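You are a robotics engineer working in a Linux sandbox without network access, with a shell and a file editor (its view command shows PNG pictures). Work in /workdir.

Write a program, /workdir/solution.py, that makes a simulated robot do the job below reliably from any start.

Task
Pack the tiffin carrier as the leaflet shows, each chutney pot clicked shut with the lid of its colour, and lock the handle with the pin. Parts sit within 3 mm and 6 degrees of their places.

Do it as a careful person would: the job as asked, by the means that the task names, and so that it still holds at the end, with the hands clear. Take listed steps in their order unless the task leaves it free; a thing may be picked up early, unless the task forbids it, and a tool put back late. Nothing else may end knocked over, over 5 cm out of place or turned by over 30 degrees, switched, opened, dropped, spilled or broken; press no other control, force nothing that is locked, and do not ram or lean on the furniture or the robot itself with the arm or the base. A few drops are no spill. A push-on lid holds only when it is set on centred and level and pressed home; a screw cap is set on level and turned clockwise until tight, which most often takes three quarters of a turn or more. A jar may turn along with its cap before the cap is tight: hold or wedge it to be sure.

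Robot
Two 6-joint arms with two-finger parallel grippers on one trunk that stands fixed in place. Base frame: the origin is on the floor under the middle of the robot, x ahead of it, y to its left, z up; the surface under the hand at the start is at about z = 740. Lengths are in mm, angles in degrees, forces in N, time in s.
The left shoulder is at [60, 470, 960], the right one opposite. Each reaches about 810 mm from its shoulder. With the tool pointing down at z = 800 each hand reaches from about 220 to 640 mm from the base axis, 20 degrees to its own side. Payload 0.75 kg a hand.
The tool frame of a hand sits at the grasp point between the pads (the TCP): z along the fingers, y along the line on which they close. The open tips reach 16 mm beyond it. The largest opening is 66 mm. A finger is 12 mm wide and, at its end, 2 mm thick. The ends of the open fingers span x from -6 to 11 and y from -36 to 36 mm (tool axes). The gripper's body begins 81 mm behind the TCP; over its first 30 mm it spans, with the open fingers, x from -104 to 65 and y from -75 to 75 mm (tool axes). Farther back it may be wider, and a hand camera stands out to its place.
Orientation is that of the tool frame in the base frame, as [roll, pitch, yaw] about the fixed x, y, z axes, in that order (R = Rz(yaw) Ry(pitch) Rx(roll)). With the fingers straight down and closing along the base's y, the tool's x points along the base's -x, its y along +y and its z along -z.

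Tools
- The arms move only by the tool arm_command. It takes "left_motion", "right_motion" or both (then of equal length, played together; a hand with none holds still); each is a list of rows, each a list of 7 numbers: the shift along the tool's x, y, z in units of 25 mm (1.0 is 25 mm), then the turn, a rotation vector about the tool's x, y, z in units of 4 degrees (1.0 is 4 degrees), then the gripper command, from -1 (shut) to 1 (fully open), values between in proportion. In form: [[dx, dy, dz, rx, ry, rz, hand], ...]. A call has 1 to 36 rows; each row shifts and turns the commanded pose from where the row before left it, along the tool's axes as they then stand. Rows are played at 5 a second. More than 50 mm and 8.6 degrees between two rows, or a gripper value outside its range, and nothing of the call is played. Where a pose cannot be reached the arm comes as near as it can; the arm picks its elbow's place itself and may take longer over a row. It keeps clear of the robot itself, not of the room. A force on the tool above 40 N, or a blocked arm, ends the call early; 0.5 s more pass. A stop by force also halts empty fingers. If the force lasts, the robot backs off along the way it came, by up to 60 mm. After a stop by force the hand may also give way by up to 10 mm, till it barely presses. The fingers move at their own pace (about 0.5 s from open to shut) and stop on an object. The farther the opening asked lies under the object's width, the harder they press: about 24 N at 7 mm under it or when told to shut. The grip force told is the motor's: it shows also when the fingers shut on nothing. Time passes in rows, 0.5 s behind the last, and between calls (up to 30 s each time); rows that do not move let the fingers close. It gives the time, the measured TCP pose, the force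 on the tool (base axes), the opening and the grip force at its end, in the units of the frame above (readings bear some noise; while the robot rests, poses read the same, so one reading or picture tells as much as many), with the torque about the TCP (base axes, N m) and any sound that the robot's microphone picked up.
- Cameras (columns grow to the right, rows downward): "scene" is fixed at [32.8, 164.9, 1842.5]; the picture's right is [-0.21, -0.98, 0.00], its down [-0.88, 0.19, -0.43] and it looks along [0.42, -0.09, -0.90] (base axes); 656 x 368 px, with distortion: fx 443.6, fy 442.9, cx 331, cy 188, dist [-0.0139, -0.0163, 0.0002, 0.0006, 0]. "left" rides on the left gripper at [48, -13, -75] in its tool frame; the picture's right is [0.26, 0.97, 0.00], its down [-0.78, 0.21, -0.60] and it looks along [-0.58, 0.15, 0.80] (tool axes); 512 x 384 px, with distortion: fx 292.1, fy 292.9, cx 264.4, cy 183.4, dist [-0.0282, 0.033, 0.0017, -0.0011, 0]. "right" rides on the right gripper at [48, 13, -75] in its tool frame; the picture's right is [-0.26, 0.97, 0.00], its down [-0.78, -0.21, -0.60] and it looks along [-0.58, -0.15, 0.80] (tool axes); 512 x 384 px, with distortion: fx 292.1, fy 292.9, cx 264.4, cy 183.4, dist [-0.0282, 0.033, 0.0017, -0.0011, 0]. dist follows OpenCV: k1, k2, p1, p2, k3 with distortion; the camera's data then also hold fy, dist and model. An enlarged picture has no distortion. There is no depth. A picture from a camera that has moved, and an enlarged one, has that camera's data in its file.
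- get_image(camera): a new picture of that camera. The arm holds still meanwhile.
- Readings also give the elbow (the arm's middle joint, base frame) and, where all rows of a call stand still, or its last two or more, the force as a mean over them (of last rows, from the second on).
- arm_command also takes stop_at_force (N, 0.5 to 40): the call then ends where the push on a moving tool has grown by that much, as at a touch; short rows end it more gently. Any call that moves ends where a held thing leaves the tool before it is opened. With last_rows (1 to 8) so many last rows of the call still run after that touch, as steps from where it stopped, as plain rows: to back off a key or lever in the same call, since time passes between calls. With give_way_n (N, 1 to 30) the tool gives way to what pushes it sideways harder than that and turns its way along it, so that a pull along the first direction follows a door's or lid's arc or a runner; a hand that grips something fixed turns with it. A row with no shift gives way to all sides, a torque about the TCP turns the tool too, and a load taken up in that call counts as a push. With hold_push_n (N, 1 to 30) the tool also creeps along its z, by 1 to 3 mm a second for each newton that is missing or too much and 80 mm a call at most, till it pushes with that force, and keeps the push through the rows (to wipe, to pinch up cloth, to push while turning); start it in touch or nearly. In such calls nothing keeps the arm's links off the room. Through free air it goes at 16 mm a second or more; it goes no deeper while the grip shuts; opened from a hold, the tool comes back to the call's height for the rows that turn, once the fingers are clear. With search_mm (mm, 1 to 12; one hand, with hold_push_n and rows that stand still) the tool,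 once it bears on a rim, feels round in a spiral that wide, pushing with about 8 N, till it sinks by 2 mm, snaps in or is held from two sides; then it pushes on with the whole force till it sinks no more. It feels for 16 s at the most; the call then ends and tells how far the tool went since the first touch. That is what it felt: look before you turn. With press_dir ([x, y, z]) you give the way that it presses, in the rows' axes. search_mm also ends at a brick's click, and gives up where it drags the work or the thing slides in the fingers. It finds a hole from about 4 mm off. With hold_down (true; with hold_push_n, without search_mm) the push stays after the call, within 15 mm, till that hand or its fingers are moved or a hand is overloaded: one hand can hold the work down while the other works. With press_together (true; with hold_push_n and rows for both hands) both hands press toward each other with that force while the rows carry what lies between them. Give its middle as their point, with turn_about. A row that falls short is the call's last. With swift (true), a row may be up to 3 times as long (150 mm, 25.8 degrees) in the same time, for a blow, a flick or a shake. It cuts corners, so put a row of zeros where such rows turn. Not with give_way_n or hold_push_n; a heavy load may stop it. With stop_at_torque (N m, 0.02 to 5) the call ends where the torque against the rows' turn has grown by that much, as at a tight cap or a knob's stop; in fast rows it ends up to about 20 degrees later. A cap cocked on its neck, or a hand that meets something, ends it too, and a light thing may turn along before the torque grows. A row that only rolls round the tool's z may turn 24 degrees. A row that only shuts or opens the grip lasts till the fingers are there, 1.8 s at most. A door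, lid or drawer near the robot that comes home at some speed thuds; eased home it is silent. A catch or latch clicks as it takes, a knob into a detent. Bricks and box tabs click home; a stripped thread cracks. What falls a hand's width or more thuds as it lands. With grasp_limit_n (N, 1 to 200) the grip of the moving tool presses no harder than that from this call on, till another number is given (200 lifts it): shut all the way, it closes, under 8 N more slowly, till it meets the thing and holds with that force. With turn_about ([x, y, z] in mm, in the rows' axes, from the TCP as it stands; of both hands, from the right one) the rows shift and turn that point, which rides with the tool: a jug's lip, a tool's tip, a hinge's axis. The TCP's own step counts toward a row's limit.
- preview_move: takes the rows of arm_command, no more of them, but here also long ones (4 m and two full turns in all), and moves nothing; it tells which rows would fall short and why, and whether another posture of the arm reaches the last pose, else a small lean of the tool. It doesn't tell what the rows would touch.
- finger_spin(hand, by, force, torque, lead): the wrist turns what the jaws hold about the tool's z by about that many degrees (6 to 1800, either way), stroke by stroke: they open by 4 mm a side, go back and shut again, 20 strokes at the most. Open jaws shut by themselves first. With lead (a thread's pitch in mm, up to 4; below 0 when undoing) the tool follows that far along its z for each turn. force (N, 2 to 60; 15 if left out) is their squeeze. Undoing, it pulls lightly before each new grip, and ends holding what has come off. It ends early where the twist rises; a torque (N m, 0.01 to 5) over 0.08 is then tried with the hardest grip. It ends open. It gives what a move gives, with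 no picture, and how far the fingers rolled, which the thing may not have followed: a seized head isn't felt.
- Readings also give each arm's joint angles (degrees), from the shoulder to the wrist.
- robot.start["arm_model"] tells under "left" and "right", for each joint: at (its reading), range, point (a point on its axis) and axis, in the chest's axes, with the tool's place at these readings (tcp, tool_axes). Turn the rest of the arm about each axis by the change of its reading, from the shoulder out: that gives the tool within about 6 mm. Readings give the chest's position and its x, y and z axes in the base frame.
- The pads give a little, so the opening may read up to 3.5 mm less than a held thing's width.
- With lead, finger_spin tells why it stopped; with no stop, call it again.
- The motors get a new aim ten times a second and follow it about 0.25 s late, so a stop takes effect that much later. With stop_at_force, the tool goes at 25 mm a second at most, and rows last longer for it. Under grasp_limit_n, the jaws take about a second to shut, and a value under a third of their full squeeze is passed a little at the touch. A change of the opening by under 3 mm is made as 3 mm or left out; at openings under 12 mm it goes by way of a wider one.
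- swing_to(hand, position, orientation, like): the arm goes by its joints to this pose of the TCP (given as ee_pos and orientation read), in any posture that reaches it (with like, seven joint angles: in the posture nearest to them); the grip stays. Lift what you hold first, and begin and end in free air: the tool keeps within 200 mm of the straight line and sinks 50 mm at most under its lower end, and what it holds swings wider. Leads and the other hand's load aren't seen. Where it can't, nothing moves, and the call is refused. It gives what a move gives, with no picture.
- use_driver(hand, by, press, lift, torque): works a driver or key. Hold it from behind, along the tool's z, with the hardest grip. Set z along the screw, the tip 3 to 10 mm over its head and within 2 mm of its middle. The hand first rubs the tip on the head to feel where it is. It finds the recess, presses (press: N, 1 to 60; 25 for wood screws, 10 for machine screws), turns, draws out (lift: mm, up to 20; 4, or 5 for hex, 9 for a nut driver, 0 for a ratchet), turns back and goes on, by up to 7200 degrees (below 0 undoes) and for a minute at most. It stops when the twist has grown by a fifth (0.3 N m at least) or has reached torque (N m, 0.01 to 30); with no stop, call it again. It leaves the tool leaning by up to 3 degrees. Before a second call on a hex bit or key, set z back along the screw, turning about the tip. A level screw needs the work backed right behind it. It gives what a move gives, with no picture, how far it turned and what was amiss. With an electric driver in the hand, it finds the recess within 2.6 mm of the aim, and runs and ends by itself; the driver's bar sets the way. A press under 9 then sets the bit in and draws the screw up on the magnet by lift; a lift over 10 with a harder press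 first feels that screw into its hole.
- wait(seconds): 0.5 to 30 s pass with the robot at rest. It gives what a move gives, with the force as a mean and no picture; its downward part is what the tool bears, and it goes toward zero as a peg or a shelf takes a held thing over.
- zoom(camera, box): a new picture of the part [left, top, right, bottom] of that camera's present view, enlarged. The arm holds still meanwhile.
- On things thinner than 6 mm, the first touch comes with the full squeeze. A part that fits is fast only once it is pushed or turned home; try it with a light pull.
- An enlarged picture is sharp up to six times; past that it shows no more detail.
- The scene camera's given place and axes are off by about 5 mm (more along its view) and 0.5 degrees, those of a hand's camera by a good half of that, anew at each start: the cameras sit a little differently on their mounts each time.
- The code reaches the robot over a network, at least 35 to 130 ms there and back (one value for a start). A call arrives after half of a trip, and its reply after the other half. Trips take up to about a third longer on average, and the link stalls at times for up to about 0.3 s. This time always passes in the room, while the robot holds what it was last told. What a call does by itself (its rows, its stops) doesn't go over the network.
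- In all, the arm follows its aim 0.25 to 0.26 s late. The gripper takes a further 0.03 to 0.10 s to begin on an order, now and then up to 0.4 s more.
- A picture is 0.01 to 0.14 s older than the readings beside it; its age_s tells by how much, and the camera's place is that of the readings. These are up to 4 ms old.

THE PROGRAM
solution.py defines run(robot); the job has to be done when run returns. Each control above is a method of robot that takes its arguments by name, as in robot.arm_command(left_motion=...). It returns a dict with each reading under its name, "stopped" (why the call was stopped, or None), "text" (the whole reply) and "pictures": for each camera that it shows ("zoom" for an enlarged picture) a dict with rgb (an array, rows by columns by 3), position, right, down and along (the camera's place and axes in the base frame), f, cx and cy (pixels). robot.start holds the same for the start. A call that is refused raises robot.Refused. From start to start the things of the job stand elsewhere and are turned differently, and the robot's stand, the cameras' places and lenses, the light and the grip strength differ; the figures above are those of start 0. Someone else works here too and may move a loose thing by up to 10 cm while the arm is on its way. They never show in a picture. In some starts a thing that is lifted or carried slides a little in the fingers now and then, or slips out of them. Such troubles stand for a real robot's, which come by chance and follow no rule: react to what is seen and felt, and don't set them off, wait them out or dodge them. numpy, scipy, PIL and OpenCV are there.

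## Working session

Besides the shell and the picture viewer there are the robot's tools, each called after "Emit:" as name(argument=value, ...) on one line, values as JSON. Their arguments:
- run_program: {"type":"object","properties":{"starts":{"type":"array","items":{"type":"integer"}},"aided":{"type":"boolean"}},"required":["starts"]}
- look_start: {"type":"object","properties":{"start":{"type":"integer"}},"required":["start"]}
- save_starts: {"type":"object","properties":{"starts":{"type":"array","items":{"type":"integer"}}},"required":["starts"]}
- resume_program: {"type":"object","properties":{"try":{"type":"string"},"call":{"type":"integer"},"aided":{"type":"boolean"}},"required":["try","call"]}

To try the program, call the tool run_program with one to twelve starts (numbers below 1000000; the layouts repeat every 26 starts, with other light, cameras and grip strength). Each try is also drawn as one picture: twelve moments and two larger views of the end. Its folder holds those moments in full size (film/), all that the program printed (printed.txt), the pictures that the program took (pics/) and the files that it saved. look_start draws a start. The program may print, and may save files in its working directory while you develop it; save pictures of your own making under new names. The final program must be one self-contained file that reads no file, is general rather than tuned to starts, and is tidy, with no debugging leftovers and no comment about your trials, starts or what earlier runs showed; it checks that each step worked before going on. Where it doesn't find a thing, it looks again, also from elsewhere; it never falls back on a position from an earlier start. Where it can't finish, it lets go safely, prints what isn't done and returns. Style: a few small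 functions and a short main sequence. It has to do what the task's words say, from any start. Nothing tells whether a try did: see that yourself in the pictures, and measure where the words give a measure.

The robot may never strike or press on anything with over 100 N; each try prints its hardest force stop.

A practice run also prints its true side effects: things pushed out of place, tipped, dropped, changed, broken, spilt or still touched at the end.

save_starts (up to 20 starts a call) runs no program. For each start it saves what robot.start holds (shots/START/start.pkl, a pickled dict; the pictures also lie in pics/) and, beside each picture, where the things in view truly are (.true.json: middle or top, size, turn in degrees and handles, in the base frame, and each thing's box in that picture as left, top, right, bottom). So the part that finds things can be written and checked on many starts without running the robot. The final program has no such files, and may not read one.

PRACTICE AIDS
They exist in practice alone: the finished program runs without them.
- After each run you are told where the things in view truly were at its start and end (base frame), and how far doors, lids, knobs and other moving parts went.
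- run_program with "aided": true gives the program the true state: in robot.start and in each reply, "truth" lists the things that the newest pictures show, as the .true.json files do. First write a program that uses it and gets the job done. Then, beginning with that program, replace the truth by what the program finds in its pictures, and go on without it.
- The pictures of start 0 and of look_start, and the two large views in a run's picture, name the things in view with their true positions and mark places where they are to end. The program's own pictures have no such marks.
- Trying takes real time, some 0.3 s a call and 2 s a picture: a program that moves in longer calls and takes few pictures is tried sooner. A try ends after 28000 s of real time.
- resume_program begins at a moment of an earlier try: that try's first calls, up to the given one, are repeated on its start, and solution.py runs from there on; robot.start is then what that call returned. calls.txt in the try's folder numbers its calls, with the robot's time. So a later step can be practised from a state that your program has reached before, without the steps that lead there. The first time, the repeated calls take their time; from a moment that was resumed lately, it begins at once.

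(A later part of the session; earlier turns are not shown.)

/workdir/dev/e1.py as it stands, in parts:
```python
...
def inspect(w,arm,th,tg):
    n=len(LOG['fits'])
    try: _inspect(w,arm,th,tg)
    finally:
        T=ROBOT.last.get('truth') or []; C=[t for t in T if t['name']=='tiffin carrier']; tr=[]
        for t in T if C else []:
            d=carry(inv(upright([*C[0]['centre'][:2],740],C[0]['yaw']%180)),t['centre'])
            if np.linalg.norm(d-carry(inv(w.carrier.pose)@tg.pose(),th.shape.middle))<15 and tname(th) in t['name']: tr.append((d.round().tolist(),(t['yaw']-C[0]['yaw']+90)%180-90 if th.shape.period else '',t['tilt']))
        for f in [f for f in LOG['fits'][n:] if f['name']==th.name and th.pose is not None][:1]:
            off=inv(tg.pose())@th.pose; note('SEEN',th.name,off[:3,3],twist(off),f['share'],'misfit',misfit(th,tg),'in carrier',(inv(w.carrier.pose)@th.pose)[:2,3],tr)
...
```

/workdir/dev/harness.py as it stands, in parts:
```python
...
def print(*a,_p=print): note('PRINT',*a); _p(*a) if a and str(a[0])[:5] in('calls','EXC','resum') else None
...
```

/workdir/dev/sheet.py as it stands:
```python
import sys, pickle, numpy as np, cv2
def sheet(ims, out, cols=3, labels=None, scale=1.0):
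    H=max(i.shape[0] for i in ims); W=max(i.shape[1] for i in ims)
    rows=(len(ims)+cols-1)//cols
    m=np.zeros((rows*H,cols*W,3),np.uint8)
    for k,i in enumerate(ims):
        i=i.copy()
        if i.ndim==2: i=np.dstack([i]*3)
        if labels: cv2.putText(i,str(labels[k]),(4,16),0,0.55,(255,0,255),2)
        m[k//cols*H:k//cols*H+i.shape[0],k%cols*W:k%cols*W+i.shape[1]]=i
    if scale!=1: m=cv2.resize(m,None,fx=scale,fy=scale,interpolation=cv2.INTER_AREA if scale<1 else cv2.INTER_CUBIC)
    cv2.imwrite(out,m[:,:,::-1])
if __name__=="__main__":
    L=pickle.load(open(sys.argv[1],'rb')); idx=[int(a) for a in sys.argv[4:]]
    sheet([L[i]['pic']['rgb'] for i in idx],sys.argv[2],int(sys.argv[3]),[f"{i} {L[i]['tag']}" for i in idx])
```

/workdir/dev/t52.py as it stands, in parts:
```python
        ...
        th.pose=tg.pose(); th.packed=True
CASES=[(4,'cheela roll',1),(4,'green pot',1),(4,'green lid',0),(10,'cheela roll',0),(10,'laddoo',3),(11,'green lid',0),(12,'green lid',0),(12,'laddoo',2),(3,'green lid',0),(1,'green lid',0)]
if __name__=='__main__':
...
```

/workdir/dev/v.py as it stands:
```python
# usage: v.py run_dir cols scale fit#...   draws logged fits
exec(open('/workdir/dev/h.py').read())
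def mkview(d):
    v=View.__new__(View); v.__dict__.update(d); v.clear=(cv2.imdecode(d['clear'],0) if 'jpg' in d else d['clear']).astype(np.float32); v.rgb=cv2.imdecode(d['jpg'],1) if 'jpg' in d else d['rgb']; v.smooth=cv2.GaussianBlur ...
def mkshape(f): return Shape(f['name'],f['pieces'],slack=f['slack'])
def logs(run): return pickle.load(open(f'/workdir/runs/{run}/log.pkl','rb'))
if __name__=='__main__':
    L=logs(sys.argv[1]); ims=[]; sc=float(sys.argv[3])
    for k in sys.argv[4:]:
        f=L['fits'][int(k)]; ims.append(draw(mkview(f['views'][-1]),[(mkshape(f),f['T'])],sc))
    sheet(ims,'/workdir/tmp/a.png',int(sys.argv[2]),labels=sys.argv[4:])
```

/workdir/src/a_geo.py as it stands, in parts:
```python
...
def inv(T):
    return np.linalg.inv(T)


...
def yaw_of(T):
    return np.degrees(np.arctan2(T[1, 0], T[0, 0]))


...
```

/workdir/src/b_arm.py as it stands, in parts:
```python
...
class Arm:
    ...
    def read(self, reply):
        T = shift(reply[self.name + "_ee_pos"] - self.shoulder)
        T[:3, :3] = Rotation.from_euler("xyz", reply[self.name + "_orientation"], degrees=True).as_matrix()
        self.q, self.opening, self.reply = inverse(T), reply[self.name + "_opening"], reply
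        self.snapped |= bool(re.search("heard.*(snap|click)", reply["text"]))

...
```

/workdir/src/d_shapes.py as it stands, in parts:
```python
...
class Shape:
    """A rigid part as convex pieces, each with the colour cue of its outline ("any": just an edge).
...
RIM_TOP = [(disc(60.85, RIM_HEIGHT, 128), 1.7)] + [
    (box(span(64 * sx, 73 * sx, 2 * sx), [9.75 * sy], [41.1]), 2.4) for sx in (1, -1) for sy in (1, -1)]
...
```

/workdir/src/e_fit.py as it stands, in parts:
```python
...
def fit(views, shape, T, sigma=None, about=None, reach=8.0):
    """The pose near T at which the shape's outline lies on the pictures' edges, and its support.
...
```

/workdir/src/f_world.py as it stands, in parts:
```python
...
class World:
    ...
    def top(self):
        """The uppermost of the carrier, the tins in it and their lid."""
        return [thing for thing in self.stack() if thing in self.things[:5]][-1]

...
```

View /workdir/tmp/a.png

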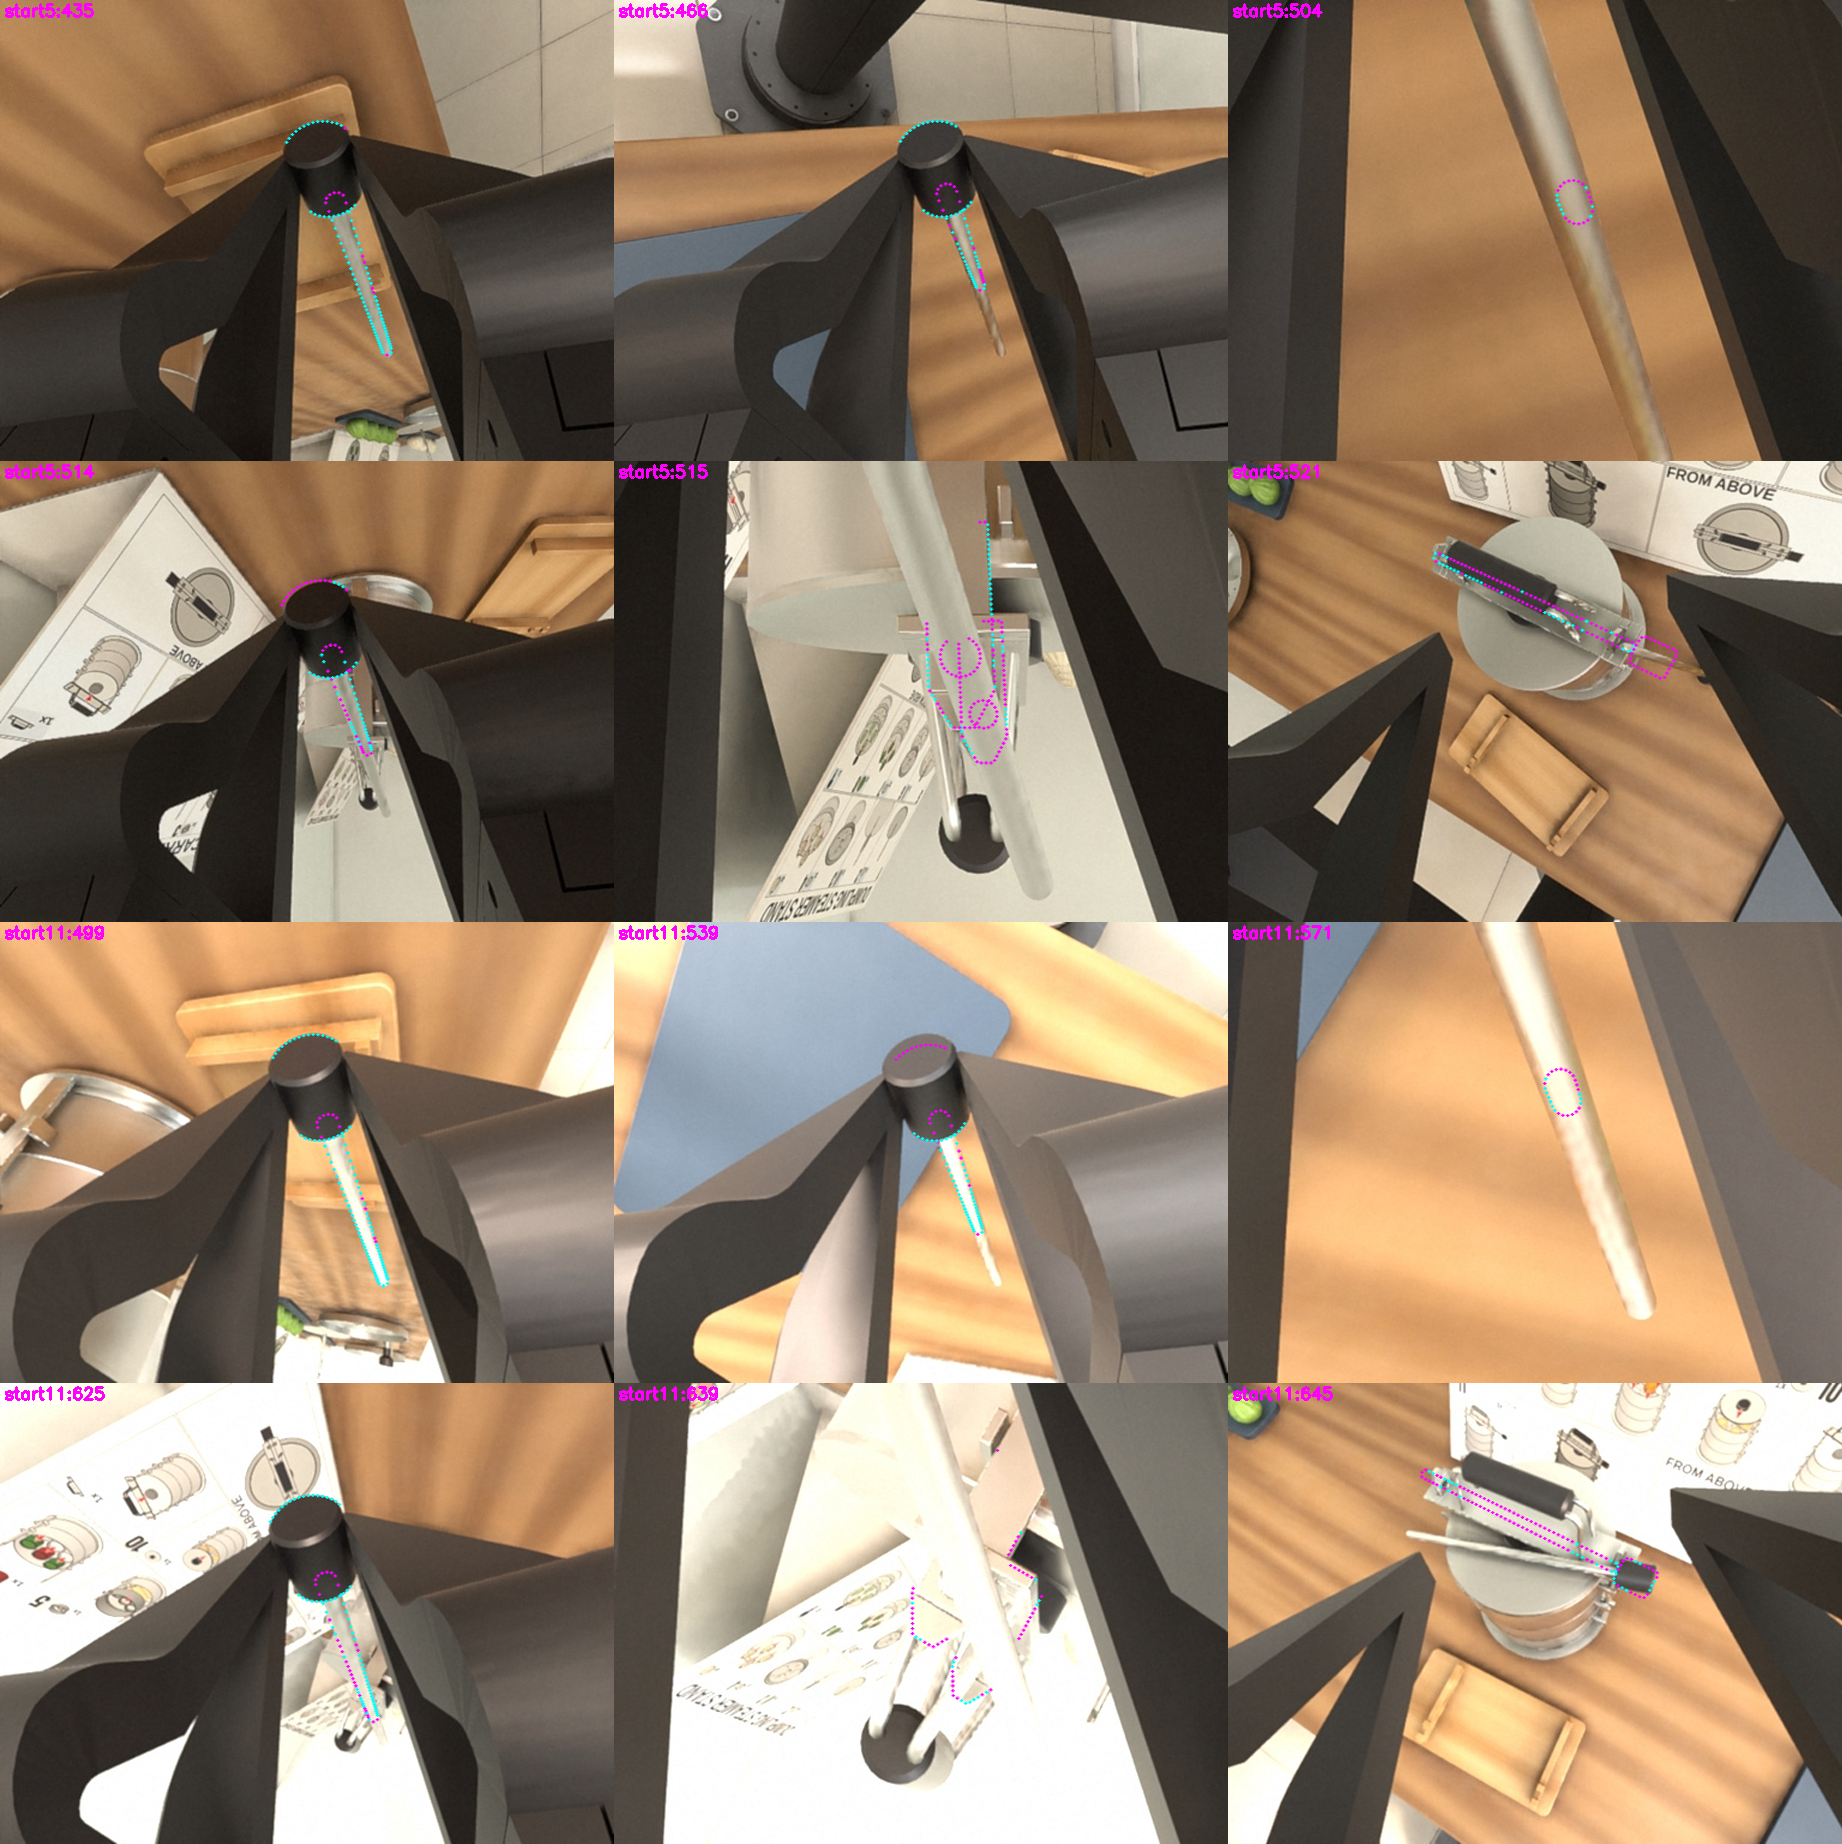

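```bash
cd /workdir && for s in 1 3 4 5 6 10 11 12; do echo == $s; grep -E "(PLAN|SLIDE|SEEN) cheela|PRINT.*(roll|way)" runs/025_start$s/notes.txt | awk -F'[][]' '$2<800' | sed -E 's/ +/ /g; s/cheela roll //; s/in carrier/ic/' | cut -c1-140 | grep -v "PLAN.*-> \[[0-9. -]*752.6\]" | head -16; done
```

```text
== 1
[132] PLAN left 0.73 l-8 t0 d14 [338.1 322.6 752.7] -> [479.3 188.7 763.5]
[161] SEEN [ 0.6 -0.8 0.1] [0.1 0.1 0.1] 1.00 misfit 0.80 ic [ 0.1 31.5] [([0.0, 31.0, 23.0], 0.0, 0)]
[162] PLAN left 1.14 l-6 t36 d14 [ 477.8 -100.9 762.3] -> [543.9 186.7 763.2]
[196] SEEN [-0.3 -2.6 -2.4] [-0. -0.1 0.6] 1.00 misfit 1.42 ic [ -0.6 -33.3] [([-1.0, -34.0, 23.0], 0.0, 36)]
[196] SLIDE left 1.72 l0 t42 [-0.3 -2.6 -2.4]
[209] PRINT something is in the way at the cheela roll
[232] SEEN [-0.7 1.3 -1.2] [ 0.1 0.2 -1.3] 1.00 misfit 0.98 ic [ -1.1 -29.4] [([-1.0, -31.0, 23.0], -1.0, 36)]
[257] PLAN left 0.62 l0 t18 d16 [307.9 -43.5 753.2] -> [514.4 187.5 763.5]
[288] SEEN [1. 0.3 1. ] [ 0. -0.6 -0.1] 0.98 misfit 0.62 ic [0.5 1.1] [([0.0, 0.0, 23.0], 0.0, 0)]
== 3
[106] PLAN left 1.04 l0 t30 d12 [ 361.3 -105.5 761.7] -> [449.1 179.3 763.4]
[140] SEEN [ 0.4 -1.1 0.5] [-0.2 -0. 0.5] 1.00 misfit 0.62 ic [ 0.7 30.8] [([0.0, 31.0, 23.0], 1.0, 0)]
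[141] PLAN left 0.87 l7 t30 d12 [ 304.7 -178.4 762.6] -> [513.6 182. 762.6]
[159] PRINT the cannot be set down as it is held
[213] PLAN left 0.82 l0 t0 d14 [296.8 28.1 754. ] -> [513.7 182. 762.6]
[243] SEEN [ 1.9 0.7 -1. ] [-0.1 0.1 0.5] 1.00 misfit 1.03 ic [ 2.2 -30.4] [([1.0, -31.0, 23.0], 0.0, 0)]
[243] SLIDE left 0.88 l-6 t36 [ 1.9 0.7 -1. ]
[255] PRINT something is in the way at the cheela roll
[275] SLIDE left 1.57 l-6 t36 [ 5.6 -2.2 0.5]
[289] PRINT something is in the way at the cheela roll
[309] SLIDE left 1.70 l0 t42 [ 4.8 -2.8 1.3]
[322] PRINT something is in the way at the cheela roll
[342] SLIDE left 1.71 l0 t42 [ 5.9 -2.8 2.6]
[363] SEEN [ 4.1 -2.3 -1. ] [-0. -0.2 6.1] 1.00 misfit 2.00 ic [ 4.4 -33.4] [([5.0, -35.0, 23.0], 7.0, 0)]
[363] SLIDE left 1.58 l0 t42 [ 4.1 -2.3 -1. ]
[382] SEEN [ 4.3 0.4 -2. ] [-0.3 -0. 2.9] 1.00 misfit 1.96 ic [ 4.6 -30.8] [([5.0, -32.0, 23.0], 4.0, 36)]
== 4
[157] PLAN left 1.09 l16 t0 d14 [368.1 -62.2 753.9] -> [490.4 98. 763.2]
[191] SEEN [ 0.2 -1.1 1. ] [ 0.1 -0.6 0.1] 1.00 misfit 0.50 ic [-0.2 30.3] [([1.0, 31.0, 23.0], 1.0, 0)]
[200] PRINT the is not where it was
[247] PLAN left 1.25 l-16 t0 d14 [367.9 -63. 753.1] -> [554.5 102.1 763.1]
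[281] SEEN [ 0.5 0.3 -1.1] [0. 0.5 0. ] 1.00 misfit 0.41 ic [ 0.1 -31.3] [([2.0, -32.0, 23.0], 0.0, 0)]
[335] PLAN left 0.62 l0 t18 d16 [349.1 291. 753. ] -> [524.3 100.7 763.1]
[365] SEEN [-0.4 -0.9 0.9] [-0.1 0.1 -0.2] 1.00 misfit 0.52 ic [-0.8 -1. ] [([1.0, -2.0, 23.0], 0.0, 72)]
== 5
[151] PLAN left 0.70 l0 t0 d14 [417. 40.1 753.6] -> [469.1 129.4 763.6]
[184] SEEN [ 0.8 -0.3 -0.1] [-0.2 -0.3 0.8] 0.98 misfit 0.67 ic [ 1.6 31.9] [([1.0, 31.0, 23.0], 0.0, 0)]
[185] PLAN left 0.97 l0 t36 d14 [ 390.6 -154.3 761.9] -> [533.5 124.8 762.8]
[214] SEEN [ 0.4 -1.5 -0.1] [-0. 0.3 1.9] 1.00 misfit 0.92 ic [ 0.8 -32.4] [([2.0, -33.0, 23.0], 2.0, 24)]
[241] PLAN left 0.61 l0 t18 d16 [454.3 23.2 753.2] -> [502.6 127.1 763.2]
[276] SEEN [-0. -0.1 1. ] [-0.1 -0.3 -0.7] 0.98 misfit 0.42 ic [0.6 0.5] [([1.0, 0.0, 23.0], 0.0, 0)]
== 6
[132] PRINT the is not where it was
[253] PLAN left 0.78 l0 t0 d14 [277.7 -39.6 754.9] -> [444.6 143.4 762.6]
[284] SEEN [-0.6 -0.8 -0.4] [ 0.2 -0.3 -0.1] 1.00 misfit 0.80 ic [-0.1 31.5] [([-0.0, 31.0, 23.0], 1.0, 0)]
[310] PLAN left 1.05 l8 t0 d14 [314.8 -10. 753.3] -> [507.6 145.9 762.7]
[342] SEEN [ 2.5 0.6 -0.7] [ 0.1 -0.4 0.6] 0.98 misfit 1.28 ic [ 2.8 -30.1] [([2.0, -31.0, 23.0], 1.0, 0)]
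[342] SLIDE left 1.03 l-6 t36 [ 2.5 0.6 -0.7]
[354] PRINT something is in the way at the cheela roll
[374] SLIDE left 1.78 l0 t42 [ 4.6 -2.9 0.5]
[394] SEEN [ 4.5 -1.8 -1. ] [ 0. -0.3 6.4] 1.00 misfit 2.05 ic [ 4.7 -32.5] [([4.0, -34.0, 23.0], 7.0, 0)]
[394] SLIDE left 1.51 l0 t42 [ 4.5 -1.8 -1. ]
[407] PRINT something is in the way at the cheela roll
[427] SLIDE left 1.88 l0 t42 [ 6. -3.2 1.2]
[446] SEEN [ 3.3 -1.1 -0.3] [-0. -0.3 4.7] 1.00 misfit 1.48 ic [ 3.5 -31.8] [([3.0, -35.0, 23.0], 5.0, 36)]
[446] SLIDE left 1.39 l0 t42 [ 3.3 -1.1 -0.3]
[465] SEEN [ 0.5 -0.9 -0.3] [-0. -0.4 0.3] 1.00 misfit 0.73 ic [ 0.8 -31.6] [([0.0, -33.0, 23.0], 0.0, 36)]
[496] PRINT something is in the way at the cheela roll
== 10
[128] PLAN left 1.00 l0 t30 d12 [600.2 50.5 754. ] -> [489.9 236.7 764.2]
[160] SEEN [ 0.5 -0.6 -0.5] [0. 0.3 1.4] 1.00 misfit 0.47 ic [ 0.4 31.3] [([0.0, 31.0, 23.0], 1.0, 0)]
[185] PLAN left 0.81 l-8 t0 d14 [319.2 46.1 752.7] -> [553.4 236.6 762.4]
[216] SEEN [ 0.2 -0.4 -0.8] [0.1 0.4 0.4] 1.00 misfit 0.42 ic [ -0.1 -31.5] [([1.0, -33.0, 23.0], 0.0, 0)]
[242] PLAN left 0.60 l0 t-18 d12 [337.5 29.6 754.1] -> [522. 237.2 763.7]
[273] SEEN [ 0.6 -0.2 -1.2] [ 0. -0.2 0.4] 1.00 misfit 0.42 ic [0.3 0.2] [([1.0, -1.0, 23.0], 1.0, 0)]
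[513] PRINT something is in the way at the red lid
== 11
[129] PLAN left 0.70 l0 t0 d14 [325.1 20. 755.6] -> [511.6 151.7 763.6]
[161] SEEN [ 1.7 0.1 -0.4] [0.1 0.2 1.1] 1.00 misfit 0.97 ic [ 2.2 32.2] [([2.0, 32.0, 23.0], 0.0, 0)]
[167] PRINT the is not where it was
[210] PLAN left 0.98 l-8 t0 d14 [326.3 23. 754.3] -> [576.4 151.1 763.2]
[240] SEEN [ 0.7 0.3 -0.8] [-0. 0.5 0.5] 1.00 misfit 0.49 ic [ 0.8 -30.6] [([1.0, -33.0, 23.0], 0.0, 0)]
[266] PLAN left 0.59 l0 t18 d12 [355.5 -21.4 754.1] -> [545.7 150.6 763.6]
[297] SEEN [ 0.9 -0.3 0.2] [-0.2 0.3 0.2] 0.98 misfit 0.51 ic [1.2 0.3] [([1.0, -1.0, 23.0], 0.0, 0)]
== 12
[153] PLAN left 0.76 l-8 t0 d14 [355.7 340.2 752.2] -> [506.1 131. 763.3]
[181] SEEN [ 0.4 -1.2 -0.8] [-0. 0.3 0.1] 1.00 misfit 0.71 ic [ 0.2 30.8] [([-0.0, 31.0, 23.0], 1.0, 0)]
[208] PLAN left 1.05 l-16 t0 d14 [392.1 -26.3 752.4] -> [570.3 137.3 762.5]
[237] SEEN [ 0.7 0.5 -0.6] [-0.1 -0.2 0.8] 1.00 misfit 0.53 ic [ 0.8 -30.5] [([0.0, -32.0, 23.0], 1.0, 0)]
[243] PRINT the is not where it was
[287] PLAN left 0.68 l0 t18 d16 [474.1 33.3 751.5] -> [540. 134.1 763. ]
[317] SEEN [ 1.3 -0.4 0.2] [-0.1 0.9 0. ] 1.00 misfit 0.66 ic [1.3 0.1] [([1.0, -0.0, 23.0], 0.0, 144)]
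```

```bash
cd /workdir && for s in 1 3 4 5 10 11 12; do echo == $s; grep -E "(PLAN|SLIDE|SEEN) laddoo|PRINT.*(laddoo|left the)" runs/025_start$s/notes.txt | sed -E 's/ +/ /g; s/laddoo //; s/in carrier/ic/; s/\[ ?-?[0-9.]+ -?[0-9.]+ -?0\. ?\] 1.00//; s/\[[0-9. -]*\] -> /-> /; s/-> .*8[0-9][0-9]\.[0-9 ]\]//' | cut -c1-110 | grep -v "PLAN.*->" | head -18; done
```

```text
== 1
[694] PLAN left 0.43 l-10 t0 d5 
[723] SEEN [-0.5 0.7 0.3]  misfit 0.56 ic [-25.9 -24.1] [([-26.0, -24.0, 110.0], '', 0)]
[748] PLAN left 0.40 l-10 t0 d8 
[776] SEEN [ 1.2 -0.6 -0.6]  misfit 0.70 ic [-24.1 24.6] [([-23.0, 27.0, 110.0], '', 0)]
[802] PLAN left 0.42 l-10 t0 d8 
[832] SEEN [-0.5 2.4 -0.1]  misfit 1.09 ic [ 24.1 -22.6] [([25.0, -24.0, 110.0], '', 0)]
[832] SLIDE left 0.71 l-10 t0 [-0.5 2.4 -0.1]
[849] SEEN [-0.8 0.5 -0.5]  misfit 0.57 ic [ 23.8 -24.4] [([25.0, -26.0, 110.0], '', 0)]
[874] PLAN left 0.41 l-10 t0 d8 
[904] SEEN [-0.5 -0.6 -0.8]  misfit 0.39 ic [24.2 24.5] [([27.0, 24.0, 110.0], '', 0)]
== 3
[89] PRINT the left arm stopped: stopped in row 8 (left hand): the held thing left the tool; the commanded pos
[589] PRINT the left arm stopped: stopped in row 12 (left hand): the held thing left the tool; the commanded p
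[1077] PLAN left 0.42 l-10 t0 d5 
[1110] SEEN [ 0.1 -0.2 -0.7]  misfit 0.24 ic [-24.7 -24.8] [([-24.0, -27.0, 110.0], '', 0)]
[1135] PLAN left 0.41 l-15 t0 d8 
[1165] SEEN [ 1.5 0.7 -0.1]  misfit 0.91 ic [-23.1 26.1] [([-23.0, 25.0, 110.0], '', 0)]
[1192] PLAN left 0.38 l-10 t0 d5 
[1224] SEEN [-1. 0.1 -0.5]  misfit 0.51 ic [ 24.2 -24.7] [([26.0, -26.0, 110.0], '', 0)]
[1235] PRINT something is in the way at the laddoo
[1283] PLAN left 0.39 l-10 t0 d8 
[1317] SEEN [-0.6 -1.4 -0.3]  misfit 0.80 ic [24.8 23.8] [([26.0, 23.0, 110.0], '', 0)]
== 4
[842] PLAN left 0.50 l15 t0 d8 
[875] SEEN [-1.1 -2.6 -0.3]  misfit 1.23 ic [-26.3 -27.4] [([-25.0, -27.0, 110.0], '', 0)]
[875] SLIDE left 0.72 l15 t0 [-1.1 -2.6 -0.3]
[896] PRINT the left arm stopped: stopped in row 8 (left hand): the held thing left the tool; the commanded po
[917] SEEN [-3.5 -2.5 -0.5]  misfit 1.80 ic [-28.6 -27.3] [([-27.0, -27.0, 110.0], '', 0)]
[917] SLIDE left 0.77 l15 t0 [-3.5 -2.5 -0.5]
[935] PRINT the left arm stopped: stopped in row 15 (left hand): the held thing left the tool; the commanded p
[953] SLIDE left 0.78 l15 t0 [-4.6 -2.5 2.2]
[968] PRINT the left arm stopped: stopped in row 22 (left hand): the held thing left the tool; the commanded p
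[986] SLIDE left 0.83 l15 t0 [-4.3 -3.8 2.6]
[1011] SEEN [-2. -1.5 -0.3]  misfit 1.05 ic [-27.1 -26.4] [([-25.0, -26.0, 110.0], '', 0)]
[1036] PLAN left 0.52 l-15 t-8 d8 
[1070] SEEN [ 0.9 -0.5 -0.6]  misfit 0.56 ic [-24.3 24.6] [([-22.0, 26.0, 110.0], '', 0)]
[1095] PLAN left 0.58 l-15 t0 d8 
[1127] SEEN [-1.8 -0.4 -0.5]  misfit 0.80 ic [ 23.1 -25.2] [([25.0, -25.0, 110.0], '', 0)]
[1153] PLAN left 0.62 l-5 t8 d8 
[1186] SEEN [-0.1 -1.6 -0.4]  misfit 0.79 ic [24.7 23.7] [([28.0, 25.0, 110.0], '', 0)]
== 5
[739] PLAN left 0.45 l15 t0 d8 
[767] SEEN [-0.7 -1.3 0. ]  misfit 1.00 ic [-25.1 -25.6] [([-23.0, -26.0, 110.0], '', 0)]
[767] SLIDE left 0.57 l15 t0 [-0.7 -1.3 0. ]
[786] SEEN [0.4 0.6 0.1]  misfit 0.71 ic [-24. -23.7] [([-22.0, -24.0, 110.0], '', 0)]
[812] PLAN left 0.45 l-5 t-8 d8 
[846] SEEN [-0.4 0.2 -0.3]  misfit 0.49 ic [-24.7 25.9] [([-22.0, 25.0, 110.0], '', 0)]
[877] PLAN left 0.43 l-10 t0 d5 
[912] SEEN [-0.6 0. -0.1]  misfit 0.56 ic [ 25. -24.4] [([28.0, -26.0, 110.0], '', 0)]
[939] PLAN left 0.41 l-10 t0 d8 
[972] SEEN [-0.9 -1.1 -0. ]  misfit 0.99 ic [24.7 24.5] [([28.0, 25.0, 110.0], '', 0)]
== 10
[643] PLAN left 0.58 l-25 t8 d8 
[673] SEEN [0.4 0.5 0.3]  misfit 0.27 ic [-24.6 -24.5] [([-24.0, -26.0, 110.0], '', 0)]
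[699] PLAN left 0.40 l-10 t0 d8 
[728] SEEN [ 0.8 -0.5 -0.4]  misfit 0.40 ic [-24.2 24.5] [([-23.0, 25.0, 110.0], '', 0)]
[754] PLAN left 0.39 l-10 t0 d5 
[783] SEEN [ 0.2 0.6 -0.8]  misfit 0.30 ic [ 25.3 -24.3] [([27.0, -27.0, 110.0], '', 0)]
[808] PLAN left 0.39 l-10 t0 d8 
[838] SEEN [-1. -1.2 0.1]  misfit 0.67 ic [24. 23.9] [([27.0, 23.0, 110.0], '', 0)]
== 11
[351] PRINT the left arm stopped: stopped in row 5 (left hand): the held thing left the tool; the commanded po
[785] PLAN left 0.47 l15 t0 d8 
[817] SEEN [-0.2 -0.4 0.2]  misfit 0.26 ic [-25.5 -25.5] [([-22.0, -26.0, 110.0], '', 0)]
[845] PLAN left 0.45 l-10 t0 d8 
[878] SEEN [ 0.5 0.4 -0.5]  misfit 0.28 ic [-24.6 25.4] [([-22.0, 25.0, 110.0], '', 0)]
[903] PLAN left 0.46 l-15 t0 d8 
[932] SEEN [-0.1 -0.9 -0.8]  misfit 0.44 ic [ 24.6 -26.1] [([29.0, -26.0, 110.0], '', 0)]
[960] PLAN left 0.47 l-5 t8 d8 
[991] SEEN [-0.1 -1.7 -0.3]  misfit 0.74 ic [24.9 23.1] [([29.0, 24.0, 110.0], '', 0)]
== 12
[795] PLAN left 0.46 l15 t0 d5 
[826] SEEN [-0. -1.2 -1. ]  misfit 0.79 ic [-24.9 -25.4] [([-24.0, -27.0, 110.0], '', 0)]
[853] PLAN left 0.49 l-5 t-8 d8 
[882] SEEN [-0.1 0.2 -0.5]  misfit 0.38 ic [-25. 25.9] [([-24.0, 25.0, 110.0], '', 0)]
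[910] PLAN left 0.54 l-15 t0 d8 
[941] SEEN [-0.6 1.1 -0.4]  misfit 0.78 ic [ 24.5 -23.2] [([25.0, -25.0, 110.0], '', 0)]
[967] PLAN left 0.50 l-5 t8 d8 
[997] SEEN [ 0.1 -0.4 -0.9]  misfit 0.46 ic [25.2 25.3] [([27.0, 24.0, 110.0], '', 0)]
```

```bash
cd /workdir && ls runs/025_start11 | grep -v ck_ ; for s in 11 5 4 12; do grep -E "SEEN (ribbed|three|quart|tiffin|handle|pin)" runs/025_start$s/notes.txt | sed -E 's/ +/ /g; s/in carrier/ic/' | cut -c1-150; echo; done; cat runs/025_start11/printed.txt | head -30
```

```text
calls.txt
film
film.png
log.pkl
notes.txt
pics
printed.txt
solution.py
[104] SEEN ribbed tin [0.6 1.2 0.9] [ 0.9 -0.1 -0.8] 0.97 misfit 0.71 ic [0.6 1.2] [([1.0, 0.0, 30.0], -1.0, 0)]
[336] SEEN three-well tin [0.8 0.2 0.1] [ 0.2 -0.3 -0.1] 0.93 misfit 0.74 ic [1.1 0.8] [([1.0, 0.0, 72.0], -1.0, 0)]
[784] SEEN quartered tin [-1. -0.3 -0. ] [-1.1 2.6 -0.1] 0.78 misfit 0.94 ic [-0.4 -0. ] [([3.0, 0.0, 114.0], 0.0, 0)]
[1026] SEEN tiffin lid [ 3.3 0.3 -0.7] [0.5 0.7 0. ] 0.94 misfit 1.48 ic [3.1 0.2] [([4.0, 0.0, 142.0], '', 0)]
[1051] SEEN tiffin lid [0.9 0.2 0.6] [ 0.3 0.3 -0. ] 0.95 misfit 0.49 ic [0.8 0. ] [([1.0, 0.0, 142.0], '', 0)]
[1082] SEEN handle [ 1.6 0.5 -2.5] [-0.5 -1.8 0.3] 0.79 misfit 0.72 ic [1.7 0.2] [([1.0, 1.0, 177.0], 0.0, 0)]
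[1138] SEEN pin [0. 0. 0.] [0. 0. 0.] 0.26 misfit 0.00 ic [ 1.1 -0.3] []

[124] SEEN ribbed tin [1.2 1.3 0.6] [ 1.1 -0.2 -0.7] 0.94 misfit 0.94 ic [1.2 1.3] [([1.0, 0.0, 30.0], 0.0, 0)]
[311] SEEN three-well tin [-0.2 -0.9 -0.1] [ 0. -0. -0.5] 0.93 misfit 0.90 ic [ 0.4 -0.2] [([1.0, -1.0, 72.0], -1.0, 0)]
[710] SEEN quartered tin [1. 1.6 0. ] [-0.4 2.4 0.3] 0.79 misfit 0.99 ic [1.2 1.4] [([4.0, 0.0, 114.0], 0.0, 0)]
[1003] SEEN tiffin lid [ 1.8 -1.4 -0.6] [ 0.3 -0.7 -0.4] 0.85 misfit 1.03 ic [ 2.4 -0.8] [([2.0, -1.0, 141.0], '', 0)]
[1030] SEEN tiffin lid [-0.3 0.3 -0.1] [ 0.6 -0.4 0.5] 0.92 misfit 0.44 ic [0.3 0.9] [([-0.0, 1.0, 142.0], '', 0)]
[1064] SEEN handle [0.5 0.6 0.2] [-0.3 -1.1 -0.2] 0.90 misfit 0.34 ic [0.5 0.5] [([1.0, 0.0, 177.0], 0.0, 0)]
[1117] SEEN pin [-0. 0. 0.] [0. 0. 0.] 0.30 misfit 0.00 ic [ 1. -0.1] []

[106] SEEN ribbed tin [1.1 1.7 0.6] [ 1. -0.3 -0.3] 0.81 misfit 1.05 ic [1.1 1.7] [([1.0, 1.0, 30.0], 0.0, 0)]
[131] SEEN ribbed tin [-0.8 -0.1 0.4] [0.6 0.3 0. ] 0.74 misfit 0.43 ic [-0.8 -0.1] [([1.0, -0.0, 30.0], 1.0, 0)]
[399] SEEN three-well tin [-0.9 -0.9 -0. ] [ 0.2 -0.2 0. ] 0.82 misfit 0.83 ic [-1.3 -0.9] [([-0.0, -2.0, 72.0], 0.0, 0)]
[794] SEEN quartered tin [ 2.4 2.5 -0.3] [-0.1 1. 0.2] 0.75 misfit 2.23 ic [1.8 2. ] [([3.0, 2.0, 114.0], 0.0, 0)]
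[816] SEEN quartered tin [0.3 0.9 0.6] [-0.3 0.9 0.2] 0.75 misfit 0.88 ic [-0.4 0.5] [([1.0, 1.0, 114.0], 0.0, 0)]
[1223] SEEN tiffin lid [ 3.2 2.1 -0.3] [ 0.1 0.7 -0.2] 0.93 misfit 1.60 ic [3. 2.3] [([3.0, 2.0, 141.0], '', 0)]
[1251] SEEN tiffin lid [-0.3 -0.8 -0.6] [0.5 0.2 0.1] 0.93 misfit 0.44 ic [-0.4 -0.6] [([-0.0, -1.0, 141.0], '', 0)]
[1293] SEEN handle [-0.1 -0.5 0.4] [-0.2 -1. 0.1] 0.92 misfit 0.22 ic [-0.1 -0.6] [([1.0, -0.0, 177.0], 0.0, 0)]
[1368] SEEN pin [ 1.8 -0.7 -1. ] [ 0.1 -0.6 0.3] 0.90 misfit 0.81 ic [ 2.8 -0.8] []

[105] SEEN ribbed tin [1.5 1.6 0.2] [ 1.2 -0.6 0.1] 0.95 misfit 1.16 ic [1.5 1.6] [([1.0, 1.0, 30.0], 1.0, 0)]
[127] SEEN ribbed tin [-0. 0.9 0.4] [ 1. -0.5 0.4] 0.99 misfit 0.48 ic [-0. 0.9] [([-1.0, 0.0, 30.0], 1.0, 0)]
[355] SEEN three-well tin [ 0.4 -0.3 0.3] [ 0.1 -0.1 -0.3] 0.84 misfit 0.45 ic [0.3 0.1] [([0.0, 0.0, 72.0], 0.0, 0)]
[747] SEEN quartered tin [1.6 0.6 0.2] [ 0.1 0.9 -0.2] 0.76 misfit 1.00 ic [1.8 0.6] [([3.0, -0.0, 114.0], -1.0, 0)]
[769] SEEN quartered tin [0.1 1.4 0.9] [0.2 0.9 0. ] 0.80 misfit 0.77 ic [0.2 1.4] [([1.0, -0.0, 114.0], -1.0, 0)]
[1031] SEEN tiffin lid [ 1.9 0.2 -0.8] [ 0.4 0.8 -0.1] 0.92 misfit 0.94 ic [2.1 0.9] [([2.0, 1.0, 141.0], '', 0)]
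[1062] SEEN handle [-0.1 -0.1 -3.3] [-0. 1.4 -0.4] 0.78 misfit 0.95 ic [-0.1 -0.1] [([0.0, 0.0, 177.0], 0.0, 0)]
[1113] SEEN pin [ 1.1 0.2 -1.1] [-0. -0.8 -0.5] 0.75 misfit 0.45 ic [2.1 0.1] []

EXC the pin could not be packed
calls 1357 real 3291 cpu 159
```

```bash
cd /workdir && cat dev/h.py | head -40; cat > dev/t60.py <<'E'
exec(open('/workdir/dev/v.py').read().split('\nif __name__')[0])
import re
for s in (1,3,4,5,6,10,11,12):
    run=f'025_start{s}'; L=logs(run); F=L['fits']
    for l in L['notes']:
        m=re.match(r'\[(\d+)\] SEEN (ribbed tin|three-well tin|quartered tin).*\[\(\[(.*?)\]',l)
        if not m: continue
        n=int(m[1]); tr=np.array(eval(m[3]))[:2]
        fs=[f for f in F if n-14<f['n']<=n]
        k=[i for i,f in enumerate(fs) if f['name']==m[2] and f['sigma'][3]==3]
        if not k or len(fs)-k[-1]!=12: continue
        fs=fs[k[-1]:]; top,side=fs[0],fs[6]
        best=lambda g:max(zip(g,(0,2,2,4,4)),key=lambda p:p[0]['share']-0.01*p[1])[0]
        c1,c2=best(fs[1:6])['T'],best(fs[7:12])['T']
        sh=mkshape(top); rim=Shape('rim',RIM_TOP); only=Shape('r',RIM_TOP[:1]); out=[]
        if (inv(c1)@top['T'])[0,0]<0: pass
        for shape,sg in ((sh,[4,4,3,3,3,3]),(sh,[4,4,3,0,0,3]),(rim,[4,4,3,0,0,3]),(only,[4,4,3,0,0,0])):
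            T,a=fit([mkview(top['views'][0])],shape,top['T0'],sg,reach=7.)
            y=(inv(c1)@T)[1,3]
            T2,b=fit([mkview(side['views'][0])],shape,T,[2,2,1,0,0,1],reach=5.)
            x=(inv(c2)@T2)[0,3]
            sgn=1 if 0<=yaw_of(c2)%360<180 else -1
            out.append(f'{sgn*x-tr[0]:5.1f}{sgn*y-tr[1]:5.1f} {a:.2f}')
        print(s,m[2][:5],tr,' | '.join(out))
E
python3 dev/t60.py
```

```text
# development helpers
import sys,pickle,time,glob,os; sys.path.insert(0,'/workdir/dev')
for _f in sorted(glob.glob('/workdir/src/[a-y]_*.py')): exec(compile(open(_f).read(),_f,'exec'))
from sheet import sheet
np.set_printoptions(suppress=True,precision=2,linewidth=220)
def load(path):
    D=pickle.load(open(path,'rb'))
    class R: start=D['start']
    arms={h:Arm(R,h) for h in('left','right')}; views=[]; truth={}
    for e in D['views']:
        A=arms[e['arm']]; A.q=e['q']; A.opening=e['opening']; views.append(View(A,e['pic']))
        for t in e['truth'] or []: truth[(t['name'],tuple(t['centre']))]=t
    return arms,views,list(truth.values())
def ortho(v,T,w,h,s,grid=10,img=None):
    Xg,Yg=np.meshgrid(np.arange(-w*s,w*s)/s,-np.arange(-h*s,h*s)/s); uv=v.project(carry(T,np.dstack([Xg,Yg,0*Xg]))).astype(np.float32)
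    im=cv2.remap(v.rgb if img is None else img,uv[...,0],uv[...,1],cv2.INTER_CUBIC)
    return gridded(im,w,h,s,grid) if grid else im
def gridded(im,w,h,s,grid):
    im=np.ascontiguousarray(im.astype(np.uint8)); ov=im.copy()
    for k in range(-int(w//grid),int(w//grid)+1):
        x=int(round((k*grid+w)*s)); cv2.line(ov,(x,0),(x,im.shape[0]),(0,255,255) if k else (255,0,0)); cv2.putText(im,str(k*grid),(x+1,im.shape[0]-4),0,0.35,(255,255,0))
    for k in range(-int(h//grid),int(h//grid)+1):
        y=int(round((h-k*grid)*s)); cv2.line(ov,(0,y),(im.shape[1],y),(0,255,255) if k else (255,0,0)); cv2.putText(im,str(k*grid),(1,y-2),0,0.35,(255,255,0))
    return cv2.addWeighted(im,0.7,ov,0.3,0)
def loadc(st,run='012'):
    arms,V,truth=load(f'/workdir/runs/{run}_start{st}/survey.pkl'); c,P=pickle.load(open(f'/workdir/runs/{run}_start{st}/cal.pkl','rb'))
    for a,x in zip(arms.values(),c): a.calibration=x
    for v in V: v.place()
    return arms,V,truth,P

def draw(v,things,scale=1,crop=None):
    im=cv2.resize(v.rgb,None,fx=scale,fy=scale,interpolation=cv2.INTER_CUBIC) if scale!=1 else v.rgb.copy()
    for sh,T in things:
        m=edge_marks(v,sh,T,2.0); near=2*sh.slack+max(.25,.7*v.pixel(carry(T,sh.middle)))
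        for a,r in zip(v.project(carry(T,m[:,:3])),m):
            cv2.circle(im,tuple(np.round(((a+.5)*scale-.5)*16).astype(int)),16,(0,255,255) if r[8] and abs(r[7])<near else (255,0,255),-1,cv2.LINE_AA,4)
    return im

def loadw(st,run='012'):
    D=pickle.load(open(f'/workdir/runs/{run}_start{st}/survey.pkl','rb'))
1 ribbe [-1. -0.]   0.2  1.4 0.98 |   0.1  0.6 0.99 |   0.1  0.5 0.98 |   0.1  0.5 0.98
1 three [-1. -0.]   1.2 -0.5 0.93 |   0.9 -0.6 0.94 |   0.9 -0.6 0.92 |   0.9 -0.6 0.93
1 three [-1.  1.]   0.5 -0.4 0.96 |   0.3 -0.4 0.96 |   0.3 -0.4 0.96 |   0.3 -0.4 0.99
1 quart [-0.  1.]  -0.7 -0.8 0.93 |   0.5 -1.6 0.92 |   0.6 -1.7 0.89 |   0.6 -1.7 0.96
3 ribbe [0. 0.]   0.6  0.6 0.94 |   0.1  0.0 0.94 |   0.1 -0.1 0.92 |   0.2 -0.1 0.91
3 three [ 2. -0.]   0.5  0.1 0.89 |   0.1  0.2 0.87 |   0.1  0.2 0.89 |   0.1  0.2 0.88
3 three [0. 1.]   1.0  0.4 0.93 |   0.6  0.3 0.90 |   0.6  0.3 0.95 |   0.6  0.3 0.98
3 quart [ 2. -0.]  -1.4  0.5 0.91 |  -0.3 -0.2 0.91 |  -0.2 -0.3 0.88 |  -0.3 -0.3 0.88
4 ribbe [1. 1.]   0.0  0.6 0.82 |  -0.0  0.1 0.82 |  -0.0 -0.1 0.74 |   0.0 -0.2 0.70
4 ribbe [ 1. -0.]  -1.8 -0.2 0.74 |  -1.5 -0.5 0.73 |  -1.5 -0.6 0.62 |  -1.5 -0.6 0.57
4 three [-0. -2.]  -1.3  1.0 0.82 |  -1.4  0.9 0.82 |  -1.4  0.8 0.71 |  -1.4  0.8 0.75
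4 quart [3. 2.]  -1.2 -0.1 0.75 |  -0.4 -0.0 0.75 |  -0.4 -0.1 0.64 |  -0.3 -0.1 0.68
4 quart [1. 1.]  -1.3 -0.6 0.75 |  -0.7 -0.5 0.75 |  -0.6 -0.5 0.66 |  -0.6 -0.5 0.71
5 ribbe [1. 0.]   0.2  1.2 0.94 |   0.1  0.7 0.95 |   0.1  0.6 0.93 |   0.1  0.5 0.94
5 three [ 1. -1.]  -0.6  0.7 0.93 |  -0.6  0.7 0.92 |  -0.6  0.7 0.95 |  -0.6  0.7 0.94
5 quart [4. 0.]  -2.7  1.3 0.79 |  -1.2  1.5 0.76 |  -1.2  1.5 0.70 |  -1.2  1.4 0.74
6 ribbe [1. 1.]  -0.3  0.6 0.96 |  -0.7  0.0 0.96 |  -0.7 -0.1 0.95 |  -0.7 -0.2 0.94
10 ribbe [1. 1.]  -0.6  1.1 0.92 |  -0.3  0.5 0.91 |  -0.3  0.3 0.88 |  -0.3  0.3 0.88
10 ribbe [ 0. -0.]  -0.5  0.8 0.92 |  -0.1  0.2 0.92 |  -0.2 -0.0 0.89 |  -0.2 -0.1 0.87
10 three [ 0. -1.]   0.5  0.1 0.91 |   0.2  0.2 0.92 |   0.2  0.2 0.92 |   0.2  0.1 0.93
10 quart [3. 0.]  -0.8  1.5 0.93 |  -0.4  1.2 0.93 |  -0.4  1.1 0.90 |  -0.4  1.1 0.90
10 quart [ 1. -1.]  -1.0  1.0 0.91 |   0.4  0.3 0.91 |   0.5  0.2 0.87 |   0.5  0.2 0.91
11 ribbe [1. 0.]  -0.4  1.1 0.97 |  -0.4  0.6 0.97 |  -0.4  0.5 0.96 |  -0.4  0.5 0.97
11 three [1. 0.]   0.1  0.8 0.93 |  -0.1  0.6 0.92 |  -0.1  0.6 0.90 |  -0.1  0.6 0.91
11 quart [3. 0.]  -3.5 -0.2 0.79 |  -1.4  0.4 0.73 |  -1.4  0.4 0.67 |  -1.4  0.4 0.71
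12 ribbe [1. 1.]   0.5  0.5 0.95 |   0.2 -0.1 0.95 |   0.2 -0.2 0.92 |   0.2 -0.3 0.94
12 ribbe [-1.  0.]   1.0  0.8 0.99 |   0.6  0.4 0.99 |   0.6  0.3 0.99 |   0.6  0.2 0.98
12 three [0. 0.]   0.3  0.1 0.85 |   0.3  0.0 0.86 |   0.3 -0.0 0.76 |   0.3 -0.1 0.74
12 quart [ 3. -0.]  -1.2  0.5 0.77 |  -0.5  0.4 0.77 |  -0.5  0.4 0.67 |  -0.5  0.3 0.66
12 quart [ 1. -0.]  -0.8  1.3 0.80 |  -0.0  1.2 0.80 |  -0.0  1.1 0.70 |  -0.0  1.1 0.68
```

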